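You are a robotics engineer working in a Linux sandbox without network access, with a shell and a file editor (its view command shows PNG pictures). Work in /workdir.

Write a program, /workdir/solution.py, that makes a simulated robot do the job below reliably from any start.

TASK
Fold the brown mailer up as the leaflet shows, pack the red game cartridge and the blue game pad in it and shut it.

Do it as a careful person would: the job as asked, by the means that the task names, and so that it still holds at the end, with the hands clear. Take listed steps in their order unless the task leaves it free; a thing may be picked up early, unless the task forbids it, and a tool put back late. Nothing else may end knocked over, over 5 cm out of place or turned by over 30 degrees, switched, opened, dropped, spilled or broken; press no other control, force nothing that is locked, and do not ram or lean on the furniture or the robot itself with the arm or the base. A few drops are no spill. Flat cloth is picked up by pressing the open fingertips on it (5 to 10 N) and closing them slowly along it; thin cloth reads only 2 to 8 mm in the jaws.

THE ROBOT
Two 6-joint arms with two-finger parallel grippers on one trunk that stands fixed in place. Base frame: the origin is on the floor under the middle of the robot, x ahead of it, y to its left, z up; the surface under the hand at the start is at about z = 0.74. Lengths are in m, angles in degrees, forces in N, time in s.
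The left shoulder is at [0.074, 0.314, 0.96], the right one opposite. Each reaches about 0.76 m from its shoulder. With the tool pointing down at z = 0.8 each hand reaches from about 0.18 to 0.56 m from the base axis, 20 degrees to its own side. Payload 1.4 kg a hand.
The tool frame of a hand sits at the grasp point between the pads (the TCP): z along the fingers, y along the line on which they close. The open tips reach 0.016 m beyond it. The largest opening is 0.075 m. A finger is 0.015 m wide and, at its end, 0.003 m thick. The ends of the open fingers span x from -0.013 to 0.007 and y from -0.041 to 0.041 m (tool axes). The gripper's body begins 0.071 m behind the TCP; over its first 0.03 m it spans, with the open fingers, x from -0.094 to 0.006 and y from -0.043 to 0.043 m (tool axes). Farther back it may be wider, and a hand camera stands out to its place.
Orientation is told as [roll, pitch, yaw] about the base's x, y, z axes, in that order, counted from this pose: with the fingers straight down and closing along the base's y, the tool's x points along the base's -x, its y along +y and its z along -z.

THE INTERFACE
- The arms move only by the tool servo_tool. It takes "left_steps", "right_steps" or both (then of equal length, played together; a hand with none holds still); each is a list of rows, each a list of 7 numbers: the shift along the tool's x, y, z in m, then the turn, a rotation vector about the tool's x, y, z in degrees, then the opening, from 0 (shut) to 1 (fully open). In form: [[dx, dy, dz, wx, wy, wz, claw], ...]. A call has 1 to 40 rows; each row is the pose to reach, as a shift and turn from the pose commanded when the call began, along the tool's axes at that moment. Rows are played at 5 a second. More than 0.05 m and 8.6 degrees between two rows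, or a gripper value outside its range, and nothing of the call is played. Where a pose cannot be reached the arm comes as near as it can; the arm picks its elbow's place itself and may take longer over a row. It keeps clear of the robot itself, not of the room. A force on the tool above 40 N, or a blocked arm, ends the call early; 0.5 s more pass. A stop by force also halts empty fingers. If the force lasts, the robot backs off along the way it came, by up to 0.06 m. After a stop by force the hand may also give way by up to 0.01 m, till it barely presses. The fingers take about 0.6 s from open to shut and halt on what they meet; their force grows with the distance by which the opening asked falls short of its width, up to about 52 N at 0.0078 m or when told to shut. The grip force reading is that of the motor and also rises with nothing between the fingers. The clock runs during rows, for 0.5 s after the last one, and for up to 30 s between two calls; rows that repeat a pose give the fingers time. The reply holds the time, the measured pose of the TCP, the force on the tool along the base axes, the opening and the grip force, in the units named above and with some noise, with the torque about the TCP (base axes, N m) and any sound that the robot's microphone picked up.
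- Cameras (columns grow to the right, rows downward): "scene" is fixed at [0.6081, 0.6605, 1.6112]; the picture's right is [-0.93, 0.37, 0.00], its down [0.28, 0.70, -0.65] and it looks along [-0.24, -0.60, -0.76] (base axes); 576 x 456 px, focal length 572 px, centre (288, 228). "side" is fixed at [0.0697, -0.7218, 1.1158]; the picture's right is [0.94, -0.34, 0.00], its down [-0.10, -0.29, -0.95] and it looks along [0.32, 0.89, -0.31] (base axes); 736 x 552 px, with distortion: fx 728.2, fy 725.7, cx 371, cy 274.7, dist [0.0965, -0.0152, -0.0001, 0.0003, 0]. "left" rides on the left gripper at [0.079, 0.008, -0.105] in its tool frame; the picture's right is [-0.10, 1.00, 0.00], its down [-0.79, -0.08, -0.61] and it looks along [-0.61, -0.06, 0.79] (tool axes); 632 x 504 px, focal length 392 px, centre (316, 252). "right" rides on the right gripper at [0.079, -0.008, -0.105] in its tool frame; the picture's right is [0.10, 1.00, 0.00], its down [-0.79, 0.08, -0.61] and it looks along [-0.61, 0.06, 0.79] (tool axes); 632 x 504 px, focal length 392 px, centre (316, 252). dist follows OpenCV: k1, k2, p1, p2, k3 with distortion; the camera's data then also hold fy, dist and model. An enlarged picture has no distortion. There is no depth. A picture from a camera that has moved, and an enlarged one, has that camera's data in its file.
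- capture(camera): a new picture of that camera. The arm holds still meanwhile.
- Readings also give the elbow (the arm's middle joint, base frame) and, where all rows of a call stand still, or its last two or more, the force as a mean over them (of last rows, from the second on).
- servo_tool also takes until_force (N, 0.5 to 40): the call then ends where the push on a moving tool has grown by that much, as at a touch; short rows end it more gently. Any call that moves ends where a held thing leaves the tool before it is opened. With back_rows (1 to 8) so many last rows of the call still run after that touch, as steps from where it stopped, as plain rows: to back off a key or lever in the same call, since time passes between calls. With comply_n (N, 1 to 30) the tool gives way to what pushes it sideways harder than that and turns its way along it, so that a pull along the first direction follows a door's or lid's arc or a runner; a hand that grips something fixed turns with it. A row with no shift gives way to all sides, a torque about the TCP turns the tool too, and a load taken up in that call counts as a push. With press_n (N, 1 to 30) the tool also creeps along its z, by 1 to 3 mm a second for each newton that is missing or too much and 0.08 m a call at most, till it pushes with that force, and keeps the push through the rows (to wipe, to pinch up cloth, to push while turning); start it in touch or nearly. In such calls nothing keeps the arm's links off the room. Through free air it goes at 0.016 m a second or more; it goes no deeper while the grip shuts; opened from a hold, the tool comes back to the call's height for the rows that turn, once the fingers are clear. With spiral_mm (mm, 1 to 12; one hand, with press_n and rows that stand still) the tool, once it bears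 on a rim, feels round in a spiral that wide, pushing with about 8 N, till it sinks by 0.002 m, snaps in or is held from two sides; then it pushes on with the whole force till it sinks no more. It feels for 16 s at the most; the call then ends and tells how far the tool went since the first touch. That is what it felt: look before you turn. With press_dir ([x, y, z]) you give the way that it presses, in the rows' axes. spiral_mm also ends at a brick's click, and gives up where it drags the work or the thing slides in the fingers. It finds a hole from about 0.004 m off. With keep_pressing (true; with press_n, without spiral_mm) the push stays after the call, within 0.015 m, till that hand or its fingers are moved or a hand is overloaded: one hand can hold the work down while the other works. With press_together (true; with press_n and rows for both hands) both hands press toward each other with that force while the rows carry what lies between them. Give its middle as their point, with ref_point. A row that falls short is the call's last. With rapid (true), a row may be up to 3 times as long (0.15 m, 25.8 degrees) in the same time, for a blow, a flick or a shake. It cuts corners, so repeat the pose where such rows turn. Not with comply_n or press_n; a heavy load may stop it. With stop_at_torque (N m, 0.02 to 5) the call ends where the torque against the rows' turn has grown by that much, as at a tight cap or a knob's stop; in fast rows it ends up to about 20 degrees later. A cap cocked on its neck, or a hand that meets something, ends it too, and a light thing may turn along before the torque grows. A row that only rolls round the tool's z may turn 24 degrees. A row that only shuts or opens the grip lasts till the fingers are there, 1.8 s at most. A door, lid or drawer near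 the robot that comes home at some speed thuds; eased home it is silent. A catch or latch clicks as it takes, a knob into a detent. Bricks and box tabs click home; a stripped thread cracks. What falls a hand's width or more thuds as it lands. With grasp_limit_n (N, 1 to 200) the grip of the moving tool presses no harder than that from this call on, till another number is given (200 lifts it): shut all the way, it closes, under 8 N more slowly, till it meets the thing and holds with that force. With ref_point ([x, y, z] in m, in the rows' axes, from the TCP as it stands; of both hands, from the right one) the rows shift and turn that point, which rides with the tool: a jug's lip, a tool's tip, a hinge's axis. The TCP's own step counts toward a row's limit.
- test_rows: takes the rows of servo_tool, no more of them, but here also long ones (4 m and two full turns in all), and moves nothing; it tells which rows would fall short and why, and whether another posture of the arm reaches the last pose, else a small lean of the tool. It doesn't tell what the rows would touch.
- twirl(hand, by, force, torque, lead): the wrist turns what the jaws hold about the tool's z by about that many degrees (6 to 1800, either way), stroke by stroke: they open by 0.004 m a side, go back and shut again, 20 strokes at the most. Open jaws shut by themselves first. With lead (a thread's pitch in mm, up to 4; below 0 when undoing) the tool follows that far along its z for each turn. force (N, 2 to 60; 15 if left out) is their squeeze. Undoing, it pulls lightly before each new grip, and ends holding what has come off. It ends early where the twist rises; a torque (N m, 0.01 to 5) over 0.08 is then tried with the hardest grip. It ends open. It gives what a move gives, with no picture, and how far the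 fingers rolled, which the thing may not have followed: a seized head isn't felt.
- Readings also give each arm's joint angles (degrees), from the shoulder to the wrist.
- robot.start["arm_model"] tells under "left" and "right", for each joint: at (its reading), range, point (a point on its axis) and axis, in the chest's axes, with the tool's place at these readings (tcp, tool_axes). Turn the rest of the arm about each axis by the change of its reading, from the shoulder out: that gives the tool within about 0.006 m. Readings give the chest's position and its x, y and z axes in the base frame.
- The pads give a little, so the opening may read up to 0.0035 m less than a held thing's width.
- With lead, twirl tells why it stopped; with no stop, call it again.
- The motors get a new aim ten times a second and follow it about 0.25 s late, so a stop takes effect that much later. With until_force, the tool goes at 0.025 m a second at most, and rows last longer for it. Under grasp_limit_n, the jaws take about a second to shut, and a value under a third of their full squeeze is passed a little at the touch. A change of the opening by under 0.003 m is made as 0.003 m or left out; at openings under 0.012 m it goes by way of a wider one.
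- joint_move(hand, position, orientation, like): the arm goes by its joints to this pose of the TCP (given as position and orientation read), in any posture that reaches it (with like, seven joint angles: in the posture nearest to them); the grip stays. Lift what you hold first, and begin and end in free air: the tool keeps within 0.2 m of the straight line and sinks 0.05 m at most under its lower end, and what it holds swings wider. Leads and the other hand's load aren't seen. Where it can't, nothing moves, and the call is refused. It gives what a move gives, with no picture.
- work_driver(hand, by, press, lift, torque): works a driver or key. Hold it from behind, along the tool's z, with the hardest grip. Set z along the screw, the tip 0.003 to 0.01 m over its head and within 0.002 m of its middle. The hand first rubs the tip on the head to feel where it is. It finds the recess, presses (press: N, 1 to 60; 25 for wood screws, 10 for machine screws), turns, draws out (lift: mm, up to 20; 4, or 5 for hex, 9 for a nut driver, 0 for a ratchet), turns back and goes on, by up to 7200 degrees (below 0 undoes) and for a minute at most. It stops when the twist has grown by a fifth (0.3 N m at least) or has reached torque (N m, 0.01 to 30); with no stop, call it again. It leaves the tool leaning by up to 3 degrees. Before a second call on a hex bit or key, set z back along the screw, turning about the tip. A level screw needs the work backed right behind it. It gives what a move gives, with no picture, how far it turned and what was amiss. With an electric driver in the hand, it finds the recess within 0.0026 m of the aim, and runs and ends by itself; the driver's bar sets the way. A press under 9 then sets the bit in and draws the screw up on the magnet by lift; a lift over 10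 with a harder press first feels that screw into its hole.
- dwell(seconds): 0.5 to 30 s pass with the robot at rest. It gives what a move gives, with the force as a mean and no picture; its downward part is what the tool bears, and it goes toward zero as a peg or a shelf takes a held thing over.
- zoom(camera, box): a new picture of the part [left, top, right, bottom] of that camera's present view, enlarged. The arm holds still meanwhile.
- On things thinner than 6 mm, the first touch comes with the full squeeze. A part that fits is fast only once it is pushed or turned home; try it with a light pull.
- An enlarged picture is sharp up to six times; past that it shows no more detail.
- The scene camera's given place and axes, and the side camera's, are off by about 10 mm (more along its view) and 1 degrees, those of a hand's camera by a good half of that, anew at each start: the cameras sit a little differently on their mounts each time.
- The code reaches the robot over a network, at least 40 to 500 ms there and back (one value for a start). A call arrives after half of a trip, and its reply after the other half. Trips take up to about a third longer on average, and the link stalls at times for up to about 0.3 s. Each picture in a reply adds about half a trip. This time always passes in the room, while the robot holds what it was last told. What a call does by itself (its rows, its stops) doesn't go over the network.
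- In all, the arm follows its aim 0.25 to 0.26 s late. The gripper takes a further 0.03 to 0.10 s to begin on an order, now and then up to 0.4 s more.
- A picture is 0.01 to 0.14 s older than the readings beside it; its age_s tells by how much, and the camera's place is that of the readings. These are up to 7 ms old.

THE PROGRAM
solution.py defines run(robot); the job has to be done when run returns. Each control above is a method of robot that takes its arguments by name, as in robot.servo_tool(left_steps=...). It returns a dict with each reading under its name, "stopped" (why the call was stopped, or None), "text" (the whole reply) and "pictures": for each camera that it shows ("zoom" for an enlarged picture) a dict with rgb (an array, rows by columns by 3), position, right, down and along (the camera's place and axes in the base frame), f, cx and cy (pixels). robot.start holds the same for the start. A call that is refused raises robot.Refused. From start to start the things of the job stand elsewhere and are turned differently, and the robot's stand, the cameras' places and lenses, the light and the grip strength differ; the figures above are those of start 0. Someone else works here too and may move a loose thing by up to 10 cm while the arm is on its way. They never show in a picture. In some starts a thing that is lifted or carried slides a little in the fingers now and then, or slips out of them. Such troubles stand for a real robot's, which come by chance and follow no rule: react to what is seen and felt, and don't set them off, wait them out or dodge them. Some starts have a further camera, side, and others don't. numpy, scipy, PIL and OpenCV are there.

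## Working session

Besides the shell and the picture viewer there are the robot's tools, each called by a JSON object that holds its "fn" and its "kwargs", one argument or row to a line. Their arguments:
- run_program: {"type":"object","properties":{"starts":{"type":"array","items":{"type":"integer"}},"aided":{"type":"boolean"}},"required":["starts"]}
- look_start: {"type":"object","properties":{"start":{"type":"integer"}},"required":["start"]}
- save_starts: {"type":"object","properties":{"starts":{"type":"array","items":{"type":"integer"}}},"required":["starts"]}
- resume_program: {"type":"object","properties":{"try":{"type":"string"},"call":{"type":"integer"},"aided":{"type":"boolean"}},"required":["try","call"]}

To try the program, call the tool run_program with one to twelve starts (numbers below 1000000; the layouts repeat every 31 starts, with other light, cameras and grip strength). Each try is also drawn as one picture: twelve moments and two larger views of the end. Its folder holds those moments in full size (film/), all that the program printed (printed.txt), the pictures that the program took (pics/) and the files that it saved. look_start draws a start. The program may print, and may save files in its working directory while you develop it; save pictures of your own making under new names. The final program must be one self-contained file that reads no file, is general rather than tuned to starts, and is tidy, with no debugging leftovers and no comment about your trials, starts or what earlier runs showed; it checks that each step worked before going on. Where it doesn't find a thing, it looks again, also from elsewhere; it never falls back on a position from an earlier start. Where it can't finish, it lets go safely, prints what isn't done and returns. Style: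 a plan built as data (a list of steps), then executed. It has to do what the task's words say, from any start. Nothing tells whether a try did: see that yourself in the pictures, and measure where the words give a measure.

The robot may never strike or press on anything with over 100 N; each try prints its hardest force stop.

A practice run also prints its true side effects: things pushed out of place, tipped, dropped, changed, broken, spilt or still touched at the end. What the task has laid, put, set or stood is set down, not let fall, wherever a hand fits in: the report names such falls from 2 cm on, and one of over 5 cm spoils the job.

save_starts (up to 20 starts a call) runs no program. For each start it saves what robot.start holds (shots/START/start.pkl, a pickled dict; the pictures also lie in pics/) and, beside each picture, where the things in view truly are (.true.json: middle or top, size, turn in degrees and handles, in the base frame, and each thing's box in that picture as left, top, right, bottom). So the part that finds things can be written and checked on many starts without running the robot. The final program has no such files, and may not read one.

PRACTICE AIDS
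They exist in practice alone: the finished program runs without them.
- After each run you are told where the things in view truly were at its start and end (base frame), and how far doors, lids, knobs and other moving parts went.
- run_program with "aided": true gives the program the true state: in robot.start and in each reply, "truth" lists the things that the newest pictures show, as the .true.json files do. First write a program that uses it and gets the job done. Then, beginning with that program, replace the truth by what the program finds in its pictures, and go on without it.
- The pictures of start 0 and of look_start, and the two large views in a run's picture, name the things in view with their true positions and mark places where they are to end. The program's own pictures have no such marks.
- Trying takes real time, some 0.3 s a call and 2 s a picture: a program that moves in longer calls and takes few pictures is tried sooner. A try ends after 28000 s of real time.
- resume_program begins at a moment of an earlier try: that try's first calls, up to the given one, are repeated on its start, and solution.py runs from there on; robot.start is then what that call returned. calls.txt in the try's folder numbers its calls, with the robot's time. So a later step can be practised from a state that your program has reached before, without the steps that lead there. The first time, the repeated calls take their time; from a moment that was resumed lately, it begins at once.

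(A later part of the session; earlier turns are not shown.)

```bash
cd /workdir && cp solution.py dev/solution_073.py && cat runs/073_start181/printed.txt; tail -75 runs/073_start181/calls.txt | cut -c1-260; ls runs/073_start181/pics | tail -30
```

```text
pack the pad: the blue game pad is not in the fingers
pack the pad: the blue game pad is not in the fingers
pack the pad: the blue game pad is not in the fingers
pack the pad: the fingers came down on the blue game pad
Not done: pack the pad; fold the right wing in; fold the left wing in; bend the flap in; shut the lid
399 834.0 s servo_tool
400 834.9 s servo_tool
401 836.5 s servo_tool
402 837.7 s servo_tool
403 840.5 s servo_tool
404 840.6 s capture
405 846.3 s servo_tool
406 849.2 s servo_tool
407 849.5 s capture
408 851.4 s servo_tool
409 851.5 s capture
410 852.8 s servo_tool
411 852.9 s capture
412 854.4 s servo_tool
413 855.4 s servo_tool
414 857.0 s servo_tool
415 858.0 s servo_tool
416 860.2 s servo_tool
417 861.5 s servo_tool
418 863.4 s servo_tool
419 866.8 s servo_tool
420 867.6 s joint_move
421 871.8 s servo_tool
422 877.9 s servo_tool
423 878.0 s capture
424 884.4 s servo_tool
425 885.2 s joint_move
426 892.0 s servo_tool
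427 892.1 s capture
428 899.3 s servo_tool
429 902.4 s servo_tool
430 902.5 s capture
431 902.9 s capture
432 904.8 s servo_tool
433 904.9 s capture
434 905.3 s capture
435 906.8 s servo_tool
436 906.9 s capture
437 908.4 s servo_tool
438 908.5 s capture
439 910.0 s servo_tool
440 910.1 s capture
441 911.6 s servo_tool
442 913.3 s servo_tool
443 914.3 s servo_tool
444 916.7 s servo_tool
445 917.9 s servo_tool
446 921.9 s servo_tool
447 922.9 s servo_tool
448 923.8 s joint_move
449 927.9 s servo_tool
450 933.8 s servo_tool
451 933.9 s capture
452 940.2 s servo_tool
453 941.0 s joint_move
454 947.8 s servo_tool
455 947.9 s capture
456 955.0 s servo_tool
457 957.8 s servo_tool
458 957.8 s capture
459 958.3 s capture
460 962.0 s servo_tool
461 962.1 s capture
462 964.3 s servo_tool
463 964.4 s capture
464 966.3 s servo_tool
465 966.4 s capture
466 969.9 s servo_tool
467 970.9 s servo_tool
468 971.9 s servo_tool
469 972.9 s servo_tool
470 974.5 s servo_tool
471 976.3 s servo_tool
472 978.3 s servo_tool
473 982.3 s servo_tool
478_left.json
478_left.png
481_right.json
481_right.png
482_scene.json
482_scene.png
484_right.json
484_right.png
485_scene.json
485_scene.png
487_right.json
487_right.png
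489_right.json
489_right.png
491_right.json
491_right.png
502_right.json
502_right.png
506_left.json
506_left.png
510_right.json
510_right.png
511_scene.json
511_scene.png
513_right.json
513_right.png
515_right.json
515_right.png
517_right.json
517_right.png
```

View /workdir/runs/073_start181/film.png

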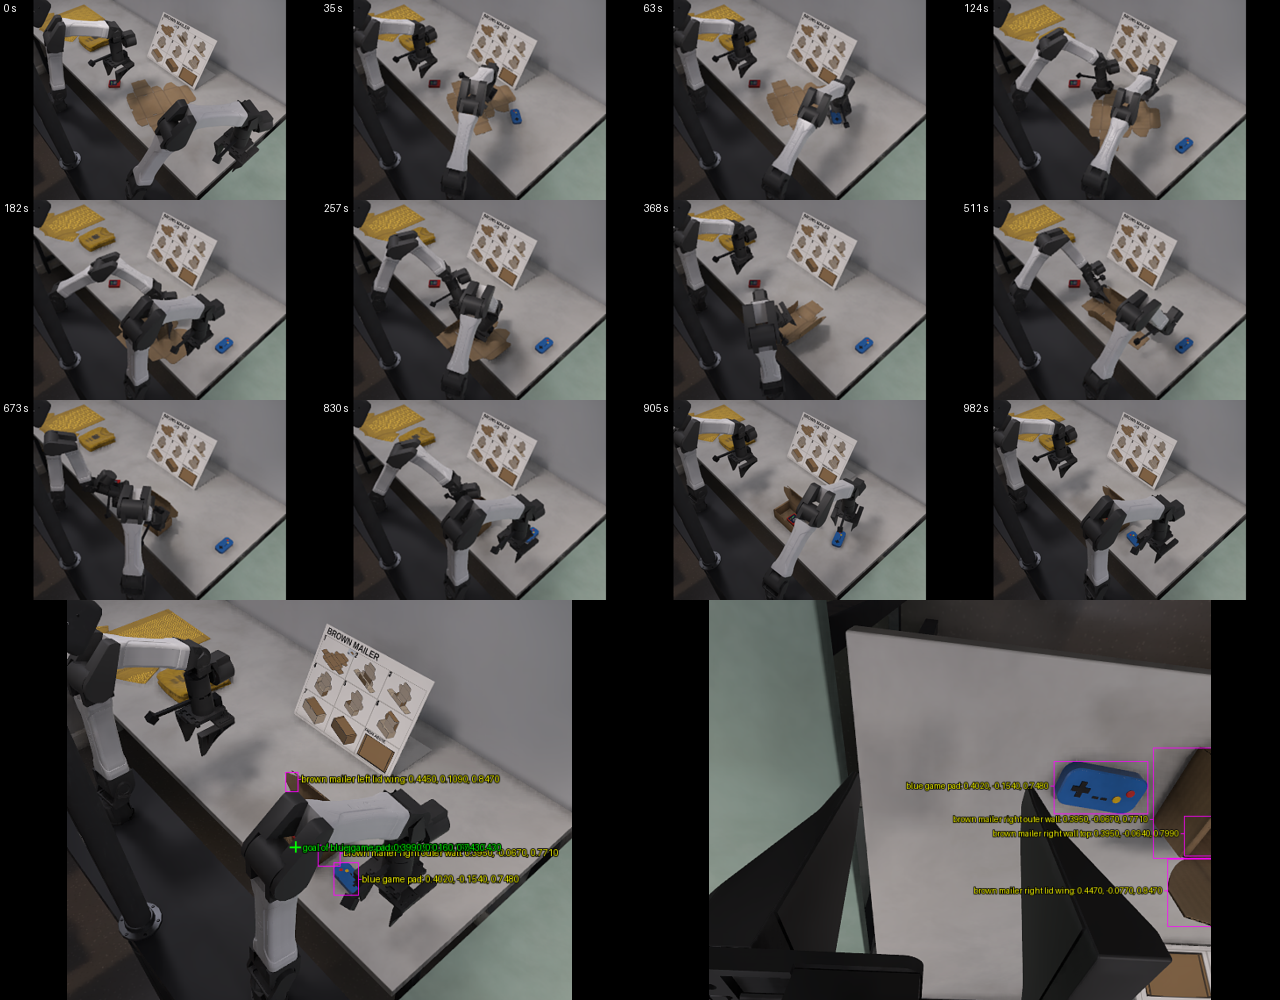

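```bash
cd /workdir && cat src/h_pack.py
```

```text
from g_fold import *

# ---------------------------------------------------------------- packing

# Ways to take an item, the best first: how far the hand leans, how far its tips are from the middle, and its turn.
GRASPS = [(pitch, along, turn) for turn in (0, 90) for pitch, along in ((10, -5), (20, -5), (30, -8), (40, -8), (50, -8), (51, -18))]


def grasp(pitch, along):
    """Tool across an item, in the item's frame."""
    return upright((along, 0, 5 + 6 * sin(pitch)), 0, pitch, 180)


class Packer(Folder):
    def __init__(self, robot):
        super().__init__(robot)
        self.places, self.carried = {}, None

    def seek(self, item):
        for view in self.overviews([item.hand, OTHER[item.hand]], ((400, 290), (400, 90), (580, 290), (580, 90), (400, 450))):
            where = view.find_item(item)
            if where is not None:
                return where
        raise Trouble(f"the {item.name} is nowhere to be seen")

    def way_to_take(self, item, where):
        """The item's frame, turned to suit the arm, and the best grasp that is in reach."""
        ways = [way for way in GRASPS if not way[2] or item.length < OPEN - 6]
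        rooms = np.array([[min(self.hands.room(item.hand, shift(z=z) @ where @ spin(2, turn + flip) @ grasp(*way)) for z in (0, 25))
                           for flip in (0, 180)] for *way, turn in ways])
        best = np.argmax(np.minimum(rooms.max(1), 8))
        return where @ spin(2, ways[best][2] + 180 * rooms[best].argmax()), ways[best]

    def hover(self, item):
        """Bring the open hand over an item. Gives the item's frame as seen from there, and the grasp."""
        where = self.places.pop(item, None)
        self.stand_by(OTHER[item.hand])
        for aside in (0, 0, 20, -20, 35, -35):
            where, way = self.way_to_take(item, self.seek(item) if where is None else where)
            pose = where @ grasp(*way[:2]) @ shift(abs(aside), aside, -70)
            while self.hands.room(item.hand, pose) < 2 and pose[0, 3] > 400:
                pose = shift(-10) @ pose
            self.travel(item.hand, pose, OPEN)
            seen = self.view(item.hand).find_item(item)
            if seen is not None and norm((seen - where)[:3, 3]) < 15:
                self.places[item] = seen
                return self.way_to_take(item, seen)
            where = seen
        raise Trouble(f"the {item.name} does not show from above")

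    def pick(self, item, where, way):
        """Take an item just off the table. Gives the tool's pose in the item's frame."""
        hand, hands, pose = item.hand, self.hands, where @ grasp(*way[:2])
        self.travel(hand, shift(z=25) @ pose, OPEN)
        hands.settle(hand, shift(z=25) @ pose, 1.5)
        hands.go(hand, hands.lead(hand, shift(z=25) @ pose) @ pose, pace=8)
        if hands.pose(hand)[2, 3] > pose[2, 3] + 7:
            raise Trouble(f"the fingers came down on the {item.name}")
        hands.settle(hand, pose, 1.5, 2)
        hands.go(hand, Stop(hands.aim(hand), 0), pace=8, rest=3)
        held = inverse(where) @ hands.pose(hand)
        self.carried = item
        self.note(hand, f"picked {twist(inverse(pose) @ hands.pose(hand))}")  # dev
        self.carry(item, shift(z=20) @ pose)
        return shift(y=-held[1, 3]) @ spin(2, -atan2(-held[0, 1], held[1, 1])) @ held

    def carry(self, item, *stops, **options):
        self.hands.go(item.hand, *stops, **options)
        if self.hands.opening(item.hand) < item.width - 8:
            raise Trouble(f"the {item.name} is not in the fingers")

    def set_down(self, item, pose, lead, opening):
        self.carry(item, down(lead @ pose, 1), pace=5, rest=2)
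        self.note(item.hand, f"put {twist(inverse(pose) @ self.hands.pose(item.hand))}")  # dev
        self.hands.set_grip(item.hand, opening, pace=6)
        self.carried = None

    def clear_away(self, item):
        """Move an item to where it is in easy reach and clear of all that the mailer will do."""
        hand, hands, goal = item.hand, self.hands, self.across()
        swept = np.vstack([place(lying(*pose), RIM_POINT[::6]) for pose in np.linspace(self.belief.x[:3], goal, 9)])
        free = lambda spot: min(norm(swept[:, :2] - spot).min() - 85, norm(spot - goal[:2]) - 325)
        where, way = self.hover(item)
        if free(where[:2, 3]) < 0 or way != GRASPS[0]:
            spots = [np.array((x, y * SIDE[hand])) for x in np.arange(goal[0], min(self.edge + 300, 541), 20) for y in range(340, item.farthest, 20)]
            spot = max(spots, key=lambda spot: min(free(spot), 10) - norm(spot - where[:2, 3]) / 50)
            held = self.pick(item, where, way)
            pose = self.roomiest(hand, [lying(*spot, yaw) @ held for yaw in (0, 30 * SIDE[hand])], lambda pose: [pose])
            self.carry(item, *self._leg(hand, hands.aim(hand), shift(z=20) @ pose), pace=25)
            hands.settle(hand, shift(z=20) @ pose, 2)
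            self.set_down(item, pose, hands.lead(hand, shift(z=20) @ pose), OPEN)
            self.places[item] = pose @ inverse(held)
            if free(self.hover(item)[0][:2, 3]) < min(free(spot), 0) - 15:
                raise Trouble(f"the {item.name} is still in the way")
        self.stand_by(hand)

    def has_moved(self, hand):
        """Whether a glance shows that the mailer is far from where it was."""
        was = self.belief.x[:3].copy()
        self.belief.jostle(1.5, 0.5, 0.5)
        quality = self.glance(hand)
        return (quality is not None and quality < 0.4) or norm((self.belief.x[:3] - was) * (1, 1, 2)) > 20

    def pack(self, item):
        """Lay an item into the mailer, on what is there. The hand leans away from the open lid."""
        hand, hands, level = item.hand, self.hands, item.level
        if self.hover(item)[1] != GRASPS[0]:
            self.clear_away(item)
        held = self.pick(item, *self.hover(item))
        at = lambda x, y, z, roll: (self.belief.mailer() @ shift(x * OUTWARD[hand], y, z + item.width / 2 * sin(roll))
                                    @ spin(0, roll) @ spin(2, 90 + 90 * OUTWARD[hand]) @ held)
        taken_at = hands.aim(hand)
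        for stops in ([*self._leg(hand, taken_at, at(190, -6, 20, 15)), at(165, -6, 75, 15)], [at(0, -6, 72, 15)]):
            self.carry(item, *stops, pace=25)
            if self.has_moved(hand):
                self.carry(item, *self._leg(hand, hands.aim(hand), shift(z=55) @ taken_at), taken_at, pace=25)
                self.set_down(item, shift(z=-20) @ taken_at, np.eye(4), OPEN)
                self.stand_by(hand)
                self.look(hand)
                raise Shifted
        over, near = at(0, -6, 72, 15), at(0, 2 - level / 5, CARD + level + 14, 10)
        hands.settle(hand, over)
        self.carry(item, hands.lead(hand, over) @ near, pace=8)
        hands.settle(hand, near)
        lead = hands.lead(hand, near)
        self.set_down(item, at(0, 4 - level / 5, CARD + level, 10), lead, item.width + 5)
        hands.go(hand, lead @ near, lead @ over, pace=10)
        self.places.pop(item)
        self.belief.jostle(2, 1)

    def check_packed(self, item):
        """Make sure that an item lies within the walls."""
        for hand in (item.hand, OTHER[item.hand]):
            view = self.overlook(hand, self.spot(0, -10, 20), 230)
            self.fit(view, hand)
            points = view.on_plane(np.argwhere(view.tinted(item, 0.4) & ~view.arms)[:, ::-1], TABLE + CARD + item.level + 12)
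            points = place(inverse(self.belief.mailer()), points)[:, :2]
            inside = points[(abs(points) < (78, 52)).all(1)]
            self.note(hand, f"packed {len(inside)} of {(norm(points) < 140).sum()} area {len(inside) > 3 and cv2.contourArea(cv2.convexHull(np.float32(inside)))}")  # dev
            if len(inside) > 0.9 * (norm(points) < 140).sum() + 50:
                if cv2.contourArea(cv2.convexHull(np.float32(inside))) > 0.5 * item.length * item.width:
                    return
        raise Trouble(f"the {item.name} is not in the mailer")
```

```bash
cd /workdir && ls runs/073_start181; sed -n 385,400p runs/073_start181/calls.txt; ls runs/073_start181/pics | grep png | tail -32 | tr '\n' ' '; cat dev/mont.py; cat dev/xq.py; cat dev/y1.py
```

```text
calls.txt
film
film.png
pics
printed.txt
solution.py
385 796.0 s servo_tool
386 797.2 s servo_tool
387 800.5 s servo_tool
388 806.4 s servo_tool
389 806.5 s capture
390 812.8 s servo_tool
391 820.0 s servo_tool
392 820.1 s capture
393 824.8 s servo_tool
394 825.8 s servo_tool
395 825.9 s capture
396 828.2 s servo_tool
397 830.2 s servo_tool
398 833.0 s servo_tool
399 834.0 s servo_tool
400 834.9 s servo_tool
370_left.png 396_left.png 404_left.png 407_left.png 414_left.png 416_left.png 424_left.png 428_right.png 430_right.png 438_right.png 441_left.png 444_left.png 454_left.png 457_right.png 459_right.png 461_right.png 474_right.png 478_left.png 481_right.png 482_scene.png 484_right.png 485_scene.png 487_right.png 489_right.png 491_right.png 502_right.png 506_left.png 510_right.png 511_scene.png 513_right.png 515_right.png 517_right.png import sys,glob
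from PIL import Image, ImageDraw
def mont(files,out,cols=3,W=480,crop=None):
    ims=[Image.open(f).convert('RGB') for f in files]
    if crop: ims=[im.crop(crop) for im in ims]
    H=max(int(W*im.height/im.width) for im in ims)
    M=Image.new('RGB',(W*cols,H*((len(ims)+cols-1)//cols)))
    for i,(im,f) in enumerate(zip(ims,files)):
        t=im.resize((W,int(W*im.height/im.width)),Image.LANCZOS); ImageDraw.Draw(t).text((3,3),f.split('/')[-1][:-4],fill=(255,255,0))
        M.paste(t,((i%cols)*W,(i//cols)*H))
    M.save(out)
if __name__=='__main__':
    mont(sys.argv[3:],'/workdir/pics/m.png',int(sys.argv[1]),int(sys.argv[2]))
from j_plan import *
import pickle, os, time, json
say=print
def print(*a,**k):
    with open('log.txt','a') as f: say(*a,file=f)
np.set_printoptions(precision=1, suppress=True, linewidth=220)
TN={'front wall':'front','back wall':'back','tuck flap':'flap','left lid wing':'left wing','right lid wing':'right wing'}
def short(n): return ''.join(w[0].upper() if w in('left','right') else w[:3] for w in n.split())
class Spy:
    def __init__(s,robot,n=0):
        s.r=robot; s.start=robot.start; s.Refused=robot.Refused; s.n=s.n0=n; s.ang={}; s.things={}; s.t=0; s.note(robot.start)
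    def note(s,r):
        s.fresh=set(); s.t=r.get('time_s',s.t)
        for t in r.get('truth',[]):
            if 'now' in t:
                if t['name'].startswith('brown mailer'): k=TN.get(t['name'][13:],t['name'][13:]); s.ang[k]=t['now']; s.fresh.add(k)
            else: s.things[t['name']]=t; s.fresh.add(t['name'])
        snd=[l for l in r.get('text','').split('\n') if l.strip() and not re.match(r'time_s|(left|right)_(mean|pos|ori|con|ft_|ope|gri|joi|elb)|chest|(left|right) joints allow|truth|stops so far|taken|Picture|picture',l)]
        if snd and s.n>s.n0: print('   TEXT',s.n,[l[:200] for l in snd])
    def __getattr__(s,k):
        f=getattr(s.r,k)
        def g(*a,**kw):
            r=f(*a,**kw); s.n+=1; s.note(r); return r
        return g
    def pose(s):
        t=s.things.get('brown mailer'); return t and np.array([t['centre'][0]*1000,t['centre'][1]*1000,t['yaw']])
def pd(a,b): d=a-b; d[2]=wrap(d[2]); return d
class Dev(Worker):
    last={}; teach=False; offset=None; looks=0
    def note(j,h,tag,K=None,pt=(0,0,TIP)):
        a=j.robot.ang; t=j.robot.things.get('brown mailer'); s=''
        if K is not None:
            P,F=j.hands.bearing(h); p=place(inverse(K)@P,pt); F=F@K[:3,:3]; b=atan2(p[2],p[0])
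            s=f'r{np.hypot(p[0],p[2]):.0f} b{b:.0f} y{p[1]:.0f} Fr{F[0]*cos(b)+F[2]*sin(b):.1f} Ft{F[2]*cos(b)-F[0]*sin(b):.1f} '
        if t: a={**a,'x':t['centre'][0]*1000,'y':t['centre'][1]*1000,'yaw':t['yaw'],'tilt':t['tilt']}
        ch={k:v for k,v in a.items() if abs(v-j.last.get(k,0))>0.9}; j.last={**j.last,**ch}
        print(f'  #{j.robot.n} {tag} {s}op{j.hands.opening(h):.1f} |',' '.join(f'{short(k)} {v:g}' for k,v in ch.items()))
    def view(j,camera):
        v=super().view(camera); fi=v.find_item; spy=j.robot
        pickle.dump(dict(n=spy.n,hand=camera,camera=v.camera,cast=j.casts[camera],arms=np.packbits(v.arms),reading=j.hands.reading(camera) if camera in HANDS else None,x=j.belief.x.copy(),cov=j.belief.cov.astype('f8'),mounts=j.belief.mounts,ang=dict(spy.ang),fresh=spy.fresh,things=spy.things,offset=j.offset,step=j.step),open(f'view{spy.n:03d}.pkl','wb'))
        def logged(item):
            v.last=None; w=fi(item); t=spy.things.get(item.name)
            print(f'  item#{spy.n} {camera} {item.name[:3]}',v.last and np.array(v.last),None if w is None else w[:2,3],'' if w is None or not t else f'err {np.r_[w[:2,3]-np.multiply(t["centre"][:2],1000),wrap(2*(atan2(w[1,0],w[0,0])-t["yaw"]-90))/2]}')
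            return w
        v.find_item=logged
        return v
    def attempt(j,step):
        try: super().attempt(step)
        except Shifted: print('  shifted'); raise
    def hook(j):
        see=j.belief.see
        def logged(view,hand,reading,doubtful=()):
            b,spy=j.belief,j.robot; x0=b.x.copy(); q=see(view,hand,reading,doubtful); j.looks+=1
            open(f'see{spy.n:03d}.json','w').write(json.dumps(list(doubtful)))
            tp=spy.pose(); e=None if tp is None or 'brown mailer' not in spy.fresh else pd(b.x[:3],tp)
            ok=bool(q and q>FITS); s=''
            for c in CREASES:
                bad=c in spy.fresh and abs(b.angle(c)-spy.ang[c])>5
                if c in doubtful or bad: s+=f' {short(c)} {x0[crease_index(c)]:.0f}>{b.angle(c):.0f}~{b.doubt(c):.1f}({spy.ang.get(c)}{"" if c in spy.fresh else "?"}){"!" if bad else ""}'
                if bad and j.teach and (ok or c not in doubtful) and abs(b.angle(c)-spy.ang[c])>8: b.expect(c,spy.ang[c],1)
            if e is not None and ok:
                if j.offset is not None and j.step>0 and (norm((e-j.offset)[:2])>4.5 or abs((e-j.offset)[2])>2.5):
                    s+=' POSE!'
                    if j.teach: b.x[:3]=b.x[:3]-e+j.offset
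                else: j.offset=e if j.offset is None or j.step==0 else 0.7*j.offset+0.3*e
            print(f'  see#{spy.n} {hand[0]} q{q and round(q,2)} d{b.x[:3]-x0[:3]} e{e}{s}')
            return q
        j.belief.see=logged
    def state(j):
        s=j.robot; t=s.things.get('brown mailer')
        return f'{t and s.pose()} '+' '.join(f'{short(k)} {v:.0f}{"" if k in s.fresh else "?"}' for k,v in s.ang.items() if abs(v)>1.5)
    def save(j):
        s=j.robot
        pickle.dump(dict(job=dict(casts=j.casts,edge=j.edge,worker=j.worker,home=j.home,clicks_before=j.clicks_before,leeway=2.0,failures=0,offset=j.offset,step=j.step),hold=j.hold and tuple(j.hold),holding=[k for k,p in enumerate(PLAN) if p.hold is j.holding][0],places={k.name:v for k,v in j.places.items()},
            lens={h:{**s.start['pictures'][h],'rgb':np.zeros((504,632,1),np.uint8)} for h in HANDS},mounts=j.belief.mounts,x=j.belief.x,cov=j.belief.cov,sent=j.hands.sent,clicks=j.hands.clicks,grip=j.hands.grip,reply={k:v for k,v in j.hands.reply.items() if k not in('pictures','truth')},ang=s.ang,things=s.things),open(f'ck{s.n}.pkl','wb'))
def dev_job(robot,src=None,call_=None):
    spy=Spy(robot,call_ or 0)
    if src:
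        ck=pickle.load(open(f'/workdir/runs/{src}/ck{call_}.pkl','rb'))
        spy.start={**ck['reply'],'pictures':ck['lens']}
        j=Dev.__new__(Dev); j.__dict__.update(ck['job']); j.hold=ck['hold'] and Hold(*ck['hold']); j.holding=PLAN[ck['holding']].hold; j.carried=None
        j.places={i:ck['places'][i.name] for i in (CARTRIDGE,PAD) if i.name in ck['places']}
        j.robot=spy; j.belief=Belief(ck['mounts']); j.belief.x,j.belief.cov=ck['x'],ck['cov']
        j.hands=Hands(spy,j.belief); j.hands.sent,j.hands.grip=ck['sent'],ck['grip'];  j.hands.clicks=ck.get("clicks",0); spy.ang={**ck['ang'],**spy.ang}; spy.things={**ck['things'],**spy.things}
    else: j=Dev(spy); j.step=0
    j.hook(); return j
def play(j,until=99,most=4):
    t0=time.process_time(); end='ok'
    try:
        while j.step<min(until,len(PLAN)):
            j.carry_out(PLAN[j.step]); j.step+=1; j.save()
            print(f'== {j.step-1} {PLAN[j.step-1].name} ck{j.robot.n} t={j.robot.t:.0f} cpu={time.process_time()-t0:.0f}',j.state(),f'edge {j.edge}'*(j.step==1),flush=True)
        if j.step==len(PLAN): j.withdraw(); j.hands.snap('scene')
    except Exception as e:
        import traceback; end=f'FAILED {PLAN[min(j.step,len(PLAN)-1)].name}: {e!r}'
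        if not isinstance(e,Trouble): print(traceback.format_exc())
    print('END',end,j.step,j.state()); say(end[:70],j.step)
from xq import *
def run(robot):
    j=dev_job(robot); j.teach=False; j.patience=3; play(j)
```

```bash
cd /workdir && cat src/f_job.py src/j_plan.py src/z_run.py
```

```text
from e_hands import *

# ---------------------------------------------------------------- the job

ALONG_PANEL = np.array([[0, 0, -1, 0], [1, 0, 0, 0], [0, -1, 0, 0], [0, 0, 0, 1.0]])


def upright(spot, yaw=0.0, lean=0.0, toward=0.0):
    """Tool with its tips at a spot, fingers down, its body leaning toward a compass direction."""
    return shift(*spot) @ spin(2, toward) @ spin(1, lean) @ spin(2, yaw - toward) @ DOWN @ shift(z=-TIP)


def standing_by(hand):
    return upright((300, 330 * SIDE[hand], TABLE + 170))


def beside(crease, x, z, slope, camera, pitch=0.0, opening=0.0):
    """Tool with its outer fingertip at (x, z) of a crease's frame and its fingers rising from there at a slope.

    The camera is on the +y or -y side of that frame, and pitch leans the hand toward the camera."""
    return (crease @ shift(x, 0, z) @ spin(1, -slope) @ ALONG_PANEL @ spin(2, 90 - 90 * camera)
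            @ spin(1, -pitch) @ shift(0, -camera * opening / 2, -TIP))


def pointing(tips, back, camera):
    """Tool with its tips at a spot, its body in one direction from there and its camera about in another."""
    z = -unit(np.asarray(back, float))
    y = unit(np.cross(z, camera))
    pose = shift(*tips)
    pose[:3, :3] = np.c_[np.cross(y, z), y, z]
    return pose @ shift(z=-TIP)


def polar(radius, angle, outside=0.0):
    """A point of a panel that is folded by an angle, or that far outside of it, in the crease's frame."""
    return radius * cos(angle) + outside * sin(angle), radius * sin(angle) - outside * cos(angle)


class Shifted(Exception):
    """The mailer is not where the step took it to be."""


class Job:
    def __init__(self, robot):
        self.robot, self.casts, self.edge = robot, {}, 165.0
        self.hold, self.worker = None, "left"
        start = robot.start
        self.belief = Belief({hand: fit_mount(start["pictures"][hand], hand, start[hand + "_opening"] * 1000) for hand in HANDS})
        self.hands = Hands(robot, self.belief)

    # ------------------------------------------------------------ places

    def panels(self, **changed):
        angles = [changed.get(crease, self.belief.angle(crease)) for crease in CREASES]
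        return self.belief.mailer() @ panel_frames(angles)

    def crease(self, name, along=0.0, **changed):
        """Frame on a crease: x out along the unfolded panel, z to the inside; along is a place on the flat blank."""
        parent, (x, y), axis, _ = PANELS[name]
        origin = (along, y) if axis[0] else (x, along)
        return self.panels(**changed)[PANEL[parent]] @ shift(*origin) @ spin(2, atan2(axis[0], -axis[1]))

    def spot(self, x, y, z=0.0):
        return place(self.belief.mailer(), (x, y, z))

    def heading(self):
        return self.belief.x[2]

    @staticmethod
    def near_side(crease):
        """Which side of a crease's frame is toward the robot."""
        return -np.sign(crease[0, 1])

    def gaps(self, hand, pose, opening, other=None, panels=None):
        """How far a hand at this pose keeps from the table, the leaflet behind it, the other arm and the mailer."""
        balls = robot_balls(hand, pose, opening)
        other = self.hands.balls(OTHER[hand]) if other is None else other
        x, y, z, radius = (balls - (self.edge + 385, 0, TABLE, 0)).T
        return np.array([(z - radius).min() - 8, (np.maximum(0.3 * z - x, abs(y) - 330) - radius).min(), ball_gap(balls, other) - 25,
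                         panel_gaps(balls, self.panels() if panels is None else panels).min()])

    # ------------------------------------------------------------ travelling

    def travel(self, hand, goal, opening=None):
        """Through free air to a pose, after the other hand has made way if it is free."""
        other = OTHER[hand]
        if not (self.hold and self.hold.hand == other):
            passing = [robot_balls(hand, pose, OPEN) for pose in self._leg(hand, self.hands.aim(hand), goal)]
            if ball_gap(np.vstack(passing), self.hands.balls(other)) < 70:
                self.go_round(other, standing_by(other))
        self.go_round(hand, goal, opening)

    def go_round(self, hand, goal, opening=None):
        """Through free air to a pose: directly if there is a way, else by the place where the hand stands by."""
        if not self._go_clear(hand, goal, opening):
            if not (self._go_clear(hand, standing_by(hand), None) and self._go_clear(hand, goal, opening)):
                raise Trouble(f"no free way for the {hand} hand")

    def _go_clear(self, hand, goal, opening):
        """Take the shortest way to a pose that keeps clear. Gives whether there is one."""
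        self.hands.anchor(hand)
        ends = [Stop(self.hands.aim(hand), self.hands.grip[hand]), Stop(goal, self.hands.grip[hand] if opening is None else opening)]
        other, panels = self.hands.balls(OTHER[hand]), self.panels()
        end_gaps = [self.gaps(hand, pose, grip, other, panels) for pose, grip, _ in ends]
        end_room = min(1, *(self.hands.room(hand, end.pose) for end in ends))

        def spare(pose, grip, _):
            need = np.minimum(*(gaps + 0.25 * norm(pose[:3, 3] - end.pose[:3, 3]) for gaps, end in zip(end_gaps, ends))).clip(max=18)
            return (self.gaps(hand, pose, grip, other, panels) - need).min() if self.hands.room(hand, pose) >= end_room else -99

        backs = [Stop(way, grip) for pose, grip, _ in ends for far in (30, 80) for way in (pose @ shift(z=-far), shift(z=far) @ pose)]
        for count, slack in ((0, 2), (40, 2), (120, 10)):
            nodes = ends + backs + [node for node in self._waypoints(hand, ends, count) if spare(*node) > -slack]
            path = self._route(hand, nodes, lambda stop: spare(*stop) > -slack)
            if path:
                self.hands.go(hand, *path, pace=35)
                return True
        return False

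    @staticmethod
    def _waypoints(hand, ends, count):
        """Poses scattered over the room between and above two ends."""
        chance = np.random.default_rng(0)
        for _ in range(count):
            part = chance.uniform()
            pose = arm_frames(hand, sum(w * joints_for(hand, end.pose)[0] for w, end in zip((1 - part, part), ends)))[-1]
            spot = ends[0].pose[:3, 3] * (1 - part) + ends[1].pose[:3, 3] * part + chance.uniform((-130, -110, 10), (60, 110, 190))
            pose = spin(2, joints_for(hand, pose)[0][0]) @ spin(1, chance.uniform(-45, 5)) @ spin(2, -joints_for(hand, pose)[0][0]) @ pose
            pose[:3, 3] = spot
            yield Stop(pose, ends[1].grip)

    def _route(self, hand, nodes, clear):
        """The shortest clear chain of legs from the first node to the second."""
        cost = np.array([[25 + norm(twist(inverse(a.pose) @ b.pose) * (1, 1, 1, 2, 2, 2)) for b in nodes] for a in nodes])
        legs = {}
        for _ in range(150):
            length, before = dijkstra(cost, indices=0, return_predecessors=True)
            if np.isinf(length[1]):
                break
            chain = [1]
            while chain[0]:
                chain.insert(0, before[chain[0]])
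            for a, b in zip(chain, chain[1:]):
                if (a, b) not in legs:
                    poses = self._leg(hand, nodes[a].pose, nodes[b].pose)
                    legs[a, b] = list(map(Stop, poses, np.linspace(nodes[a].grip, nodes[b].grip, len(poses) + 1)[1:]))
                    if not all(map(clear, legs[a, b][::-1])):
                        cost[a, b] = np.inf
                        break
            else:
                return [stop for leg in zip(chain, chain[1:]) for stop in legs[leg]]
        return None

    @staticmethod
    def _leg(hand, a, b):
        """Poses from a to b: the tips on a straight line, the hand turning as its joints would."""
        (qa, _), (qb, _) = joints_for(hand, a), joints_for(hand, b)
        count = int(np.ceil(max(norm(b[:3, 3] - a[:3, 3]) / 25, norm(twist(inverse(a) @ b)[3:]) / 6) - 1e-3))
        poses = []
        for part in np.arange(1, count + 1) / max(count, 1):
            pose = arm_frames(hand, qa + (qb - qa) * part)[-1]
            pose[:3, 3] = a[:3, 3] + (b[:3, 3] - a[:3, 3]) * part
            poses.append(pose)
        return poses[:-1] + [b]

    def stand_by(self, hand):
        if norm(twist(inverse(self.hands.aim(hand)) @ standing_by(hand))) > 25:
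            self.travel(hand, standing_by(hand))

    def let_go(self):
        """End the hold on the mailer, if there is one."""
        if self.hold:
            hand, pose, _, pinch = self.hold
            self.hold = None
            self.hands.go(hand, pose, pace=25, rest=0)
            if pinch:
                self.hands.set_grip(hand, 30)
            self.hands.go(hand, pose @ shift(z=-45), pace=20, rest=0)

    # ------------------------------------------------------------ looking

    def camera(self, hand, pose=None):
        return (self.hands.pose(hand) if pose is None else pose) @ self.belief.mounts[hand]

    def view(self, camera):
        picture, hands = self.hands.snap(camera), self.hands
        if camera in HANDS:
            pose = self.camera(camera)
            arms = (ball_mask(picture, pose, hands.balls(OTHER[camera]), 8)
                    | hand_mask(picture, self.belief.mounts[camera], hands.opening(camera)))
        else:
            pose = camera_pose(picture)
            arms = ball_mask(picture, pose, np.vstack([hands.balls(hand) for hand in HANDS]), 8)
        return View(picture, pose, self.casts.setdefault(camera, colour_cast(picture)), arms)

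    def glance(self, hand, doubtful=()):
        """Take a picture from where the hand is and fit the mailer to it."""
        return self.fit(self.view(hand), hand, doubtful)

    def fit(self, view, hand, doubtful=()):
        """Fit the mailer to a view; where it fits badly, see whether the mailer has been moved."""
        belief, reading = self.belief, self.hands.reading(hand)
        quality = belief.see(view, hand, reading, doubtful)
        if (quality or 0) < 0.5:
            pose = view.find_mailer(panel_frames(belief.x[ANGLES]), self.heading() + np.arange(-30, 31, 15), 0.6)
            if pose is not None and norm(pose[:2] - belief.x[:2]) < 140:
                known = belief.x.copy(), belief.cov.copy()
                belief.put(pose, 10, 4)
                moved = belief.see(view, hand, reading, doubtful)
                if (moved or 0) > 0.75:
                    return moved
                belief.x, belief.cov = known
        return quality

    def viewpoints(self, hand, target, distances=(220, 280)):
        """Poses of the tool from which its camera has a target in the free, upper part of its picture."""
        toward_base = atan2(*(arm_base(hand)[:3, 3] - target)[1::-1])
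        to_tool = spin(0, -13) @ inverse(self.belief.mounts[hand])
        for distance in distances:
            for rise, count in ((80, 6), (60, 10), (42, 12), (25, 12)):
                for bearing in toward_base + np.arange(count) * 360 / count:
                    for roll in (0, 50, -50):
                        pose = (shift(*target) @ spin(2, bearing) @ spin(1, -rise) @ shift(distance) @ spin(1, -90)
                                @ spin(2, -90 + roll) @ to_tool)
                        if self.hands.room(hand, pose) > 6:
                            yield pose

    def overlook(self, hand, target, distance=340):
        """A view of a place from as steeply above it as the arm can get."""
        for pose in self.viewpoints(hand, np.array(target), (distance,)):
            if self.gaps(hand, pose, OPEN, robot_balls(OTHER[hand], standing_by(OTHER[hand]), OPEN)).min() > 25:
                self.travel(hand, pose, OPEN)
                break
        return self.view(hand)

    def overviews(self, hands, spots):
        """Views of the table, one after the other: by the scene camera, and by the hands at spots on their side."""
        yield self.view("scene")
        for hand in hands:
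            for x, y in spots:
                yield self.overlook(hand, (x, y * SIDE[hand], TABLE))
            self.stand_by(hand)
            yield self.view("scene")

    def find_mailer(self, hand):
        """Search the table for the mailer, and make sure of it with a hand's camera."""
        self.stand_by(hand)
        self.let_go()
        self.stand_by(OTHER[hand])
        for view in self.overviews([hand, OTHER[hand]], ((420, 0), (420, 160), (560, 60))):
            pose = view.find_mailer(panel_frames(self.belief.x[ANGLES]), range(0, 360, 20))
            if pose is not None:
                known = self.belief.x[:3].copy()
                self.belief.put(pose, 20, 3)
                self.take_viewpoint(hand, (), ())
                if (self.glance(hand) or 0) > FITS:
                    return True
                self.belief.put(known, 20, 3)
        return False

    def take_viewpoint(self, hand, creases, unlike):
        """Go where the named creases, or else the mailer's place, show best; not near the places of earlier pictures."""
        wanted = [crease_index(crease) for crease in creases] or [0, 1, 2]
        panels, other = self.panels(), self.hands.balls(OTHER[hand])
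        target = np.mean([place(panels[PANEL[name]], CORNERS[PANEL[name]].mean(0)) for name in creases or ["base"]], 0)
        lens, now, best = self.robot.start["pictures"][hand], self.hands.aim(hand), []
        own = hand_mask(lens, self.belief.mounts[hand], OPEN)
        for pose in self.viewpoints(hand, target):
            camera = self.camera(hand, pose)
            if self.gaps(hand, pose, OPEN, other, panels).min() > 25 and all(norm(camera[:3, 3] - spot) > 90 for spot in unlike):
                effort = norm(joints_for(hand, pose)[0] - joints_for(hand, now)[0]) / 400
                best.append((self.belief.worth(lens, camera, own | ball_mask(lens, camera, other, 8), wanted) - effort, pose))
        if not best:
            raise Trouble("there is no place to look from")
        self.travel(hand, max(best, key=lambda view: view[0])[1], OPEN)

    def look(self, hand, creases=(), unlike=()):
        """Look at the mailer until a picture fits, doubting more each time. Gives the place of the camera."""
        unlike = list(unlike)
        for attempt in range(4):
            if attempt == 2:
                self.find_mailer(hand)
            elif attempt:
                self.belief.jostle(12, 5, 4)
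            self.take_viewpoint(hand, creases, unlike)
            unlike.append(self.camera(hand)[:3, 3])
            if (self.glance(hand, creases if attempt < 3 else CREASES) or 0) > FITS:
                return unlike[-1]
        raise Trouble("the mailer does not look as it should")

    def free_hand(self):
        return OTHER[self.hold.hand] if self.hold else self.worker

    def check(self, wanted):
        """Make sure that creases are folded to within their ranges; a doubtful picture calls for another."""
        hand, places, failed = self.free_hand(), [], False
        for _ in range(3):
            places.append(self.look(hand, list(wanted), places))
            wrong = [name for name, (least, most) in wanted.items() if not least <= self.belief.angle(name) <= most]
            if wrong and failed:
                break
            if not wrong and all(self.belief.doubt(name) < 2.4 for name in wanted):
                return
            failed = bool(wrong)
        if wrong:
            angle, carried = self.belief.angle(wrong[0]), [CREASES[panel - 1] for panel in carried_by(wrong[0])]
            if carried[1:]:
                self.look(hand, carried)
            raise Trouble(f"the {wrong[0]} stands at {angle:.0f} degrees")

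    def survey(self):
        """Find the table's edge and the mailer, and learn the errors of both arms from it."""
        edges = []
        for hand in HANDS:
            self.stand_by(hand)
        for hand in HANDS:
            self.travel(hand, upright((250, 210 * SIDE[hand], TABLE + 220)), OPEN)
            edges.append(self.view(hand).table_edge())
        self.edge = max(edges)
        if not self.find_mailer("left"):
            raise Trouble("the mailer is nowhere to be seen")
        self.look("left", unlike=[self.camera("left")[:3, 3]])
        self.stand_by("left")
        self.look("right", unlike=[self.look("right")])
        self.stand_by("right")
from i_shut import *

# ---------------------------------------------------------------- the plan

# A step holds the mailer with one hand (or not), works on it, and checks what came of it.
Step = namedtuple("Step", "name hold work check")


def folded(**ranges):
    return call("check", {name.replace("_", " "): angles for name, angles in ranges.items()})


ON_LID = call("press_flat", "flap", x=-15, y=135, yaw=300, lean=24, toward=296, opening=50, force=17)
ON_BASE = call("press_flat", "front", x=-35, y=24, yaw=60, lean=28, toward=60, opening=50, force=17)
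ON_MIDDLE = call("press_flat", "back", x=30, y=0, yaw=0, lean=15, toward=270, opening=0, force=10)
BY_FRONT = call("hold_wall", "left", "front", along=62, radius=36, pitch=38)
BY_BACK = call("hold_wall", "left", "back", along=71, radius=48, pitch=-47)
BY_RIGHT_SIDE = call("hold_side", "right")
BY_FRONT_WITH = {hand: call("hold_wall", hand, "front", along=42, radius=40, pitch=28) for hand in HANDS}
BEHIND = call("back_up", "right")
EAR, WING = (70, 110), (82, 125)

PLAN = [
    Step("find the mailer", None, call("survey"), None),
    Step("clear the cartridge away", None, call("clear_away", CARTRIDGE), None),
    Step("clear the pad away", None, call("clear_away", PAD), None),
    Step("lay the blank across", None, call("lay_across"), None),
    Step("lift the flap's edge", ON_LID, call("fold_flat", "flap", along=0, reach=FLAP, peak=55, seconds=0.5), folded(flap=(20, 60))),
    Step("raise the front wall", ON_BASE, call("fold_flat", "front", along=-35, reach=58, peak=112, seconds=3), folded(front=(48, 100))),
    Step("bend the front wall upright", None, call("bend_front"),
         folded(front=(83, 100), left_front_ear=(-45, 45), right_front_ear=(-45, 45))),
    Step("raise the back wall", ON_MIDDLE, call("raise_back"), folded(back=(38, 95))),
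    Step("turn the mailer to the robot", None, call("turn_to_robot"), None),
    Step("bend the back wall upright", None, call("bend_back", "left"), folded(back=(66, 95))),
    Step("fold the right front ear in", BY_FRONT, call("fold_ear", "right", "front"), folded(right_front_ear=EAR)),
    Step("fold the right back ear in", BY_BACK, call("fold_ear", "right", "back"), folded(right_back_ear=EAR)),
    Step("fold the right side", BY_BACK, call("fold_side", "right"), call("check_side", "right")),
    Step("fold the left front ear in", BY_RIGHT_SIDE, call("fold_ear", "left", "front"), folded(left_front_ear=EAR)),
    Step("fold the left back ear in", BY_RIGHT_SIDE, call("fold_ear", "left", "back"), folded(left_back_ear=EAR)),
    Step("fold the left side", BY_RIGHT_SIDE, call("fold_side", "left"), call("check_side", "left")),
    Step("pack the cartridge", None, call("pack", CARTRIDGE), call("check_packed", CARTRIDGE)),
    Step("pack the pad", None, call("pack", PAD), call("check_packed", PAD)),
    Step("fold the right wing in", BY_FRONT_WITH["left"], call("fold_wing", "right"), folded(right_wing=WING)),
    Step("fold the left wing in", BY_FRONT_WITH["right"], call("fold_wing", "left"), folded(left_wing=WING)),
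    Step("bend the flap in", None, call("bend_flap", "left"), folded(flap=(45, 95), lid=(-15, 30))),
    Step("shut the lid", BEHIND, call("shut_lid", "left"), call("check_shut")),
]


class Worker(Shutter):
    """Carries steps out, and tries again where they fail."""
    holding, patience = None, 4

    def carry_out(self, step):
        self.failures, self.leeway = 0, 2.0
        while True:
            try:
                self.attempt(step)
                return
            except Shifted:
                self.leeway *= 1.5
                if self.leeway > 60:
                    raise Trouble("the mailer does not stay in place")
            except (Trouble, self.robot.Refused) as trouble:
                self.failures, self.leeway = self.failures + 1, 2.0
                print(f"{step.name}: {trouble}")
                if self.failures == self.patience:
                    raise
                self.withdraw()
                if self.is_done(step):
                    return

    def attempt(self, step):
        if step.hold is not self.holding or not self.hold:
            if self.hold:
                self.stand_by(OTHER[self.hold.hand])
            self.let_go()
            self.bring_home(exactly=self.failures > 0)
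            self.holding = step.hold
            if step.hold:
                step.hold(self)
                self.belief.jostle(2, 1)
        step.work(self)
        if step.check:
            step.check(self)

    def is_done(self, step):
        """Whether a step that failed has had its effect all the same."""
        try:
            (step.check or call("look", self.worker))(self)
            return bool(step.check)
        except Trouble:
            return False

    def withdraw(self):
        """Let go of everything and bring both hands clear."""
        hands = self.hands
        if self.carried:
            hand, self.carried = self.carried.hand, None
            if hands.opening(hand) > 30:
                hands.go(hand, shift(z=TABLE + TIP + 4 - hands.pose(hand)[2, 3]) @ hands.pose(hand), pace=6)
        for hand in sorted(HANDS, key=lambda hand: bool(self.hold) and hand == self.hold.hand):
            if self.hold and hand == self.hold.hand:
                self.let_go()
            self.back_off(hand)
            self.stand_by(hand)
        self.belief.jostle(5, 3, 3)

    def back_off(self, hand):
        """Stop pushing, let go of what is between the fingers, and draw them away from the mailer."""
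        hands, pose = self.hands, self.hands.pose(hand)
        if self.gaps(hand, pose, hands.opening(hand)).min() < 10:
            hands.go(hand, pose)
            if hands.opening(hand) > hands.grip[hand] + 1:
                hands.set_grip(hand, min(hands.opening(hand) + 14, OPEN), pace=6)
            ways = [way for far in (60, 30) for way in (pose @ shift(z=-far), shift(z=far) @ pose) if hands.room(hand, way) > 1]
            hands.go(hand, *ways[:1] or [pose])
from j_plan import *

def run(robot):
    worker, done = Worker(robot), 0
    try:
        for step in PLAN:
            worker.carry_out(step)
            done += 1
    except (Trouble, robot.Refused):
        print("Not done:", "; ".join(step.name for step in PLAN[done:]))
    try:
        worker.withdraw()
    except (Trouble, robot.Refused) as trouble:
        print("The hands could not be brought clear:", trouble)
    if done == len(PLAN):
        print("The mailer is folded, packed and shut.")
```

```bash
cd /workdir/runs/073_start181/pics && python3 ../../../dev/mont.py 4 400 457_right.png 459_right.png 461_right.png 474_right.png 481_right.png 482_scene.png 484_right.png 487_right.png 489_right.png 491_right.png 502_right.png 510_right.png 511_scene.png 513_right.png 515_right.png 517_right.png; cat 461_right.json | head -40
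```

```text
{"position": [0.4294, -0.254, 0.9185], "right": [-0.103, 0.9943, -0.0278], "down": [0.6365, 0.0874, 0.7663], "along": [0.7643, 0.0613, -0.6419], "f": 392.3, "cx": 316.0, "cy": 252.0, "age_s": 0.082}
```

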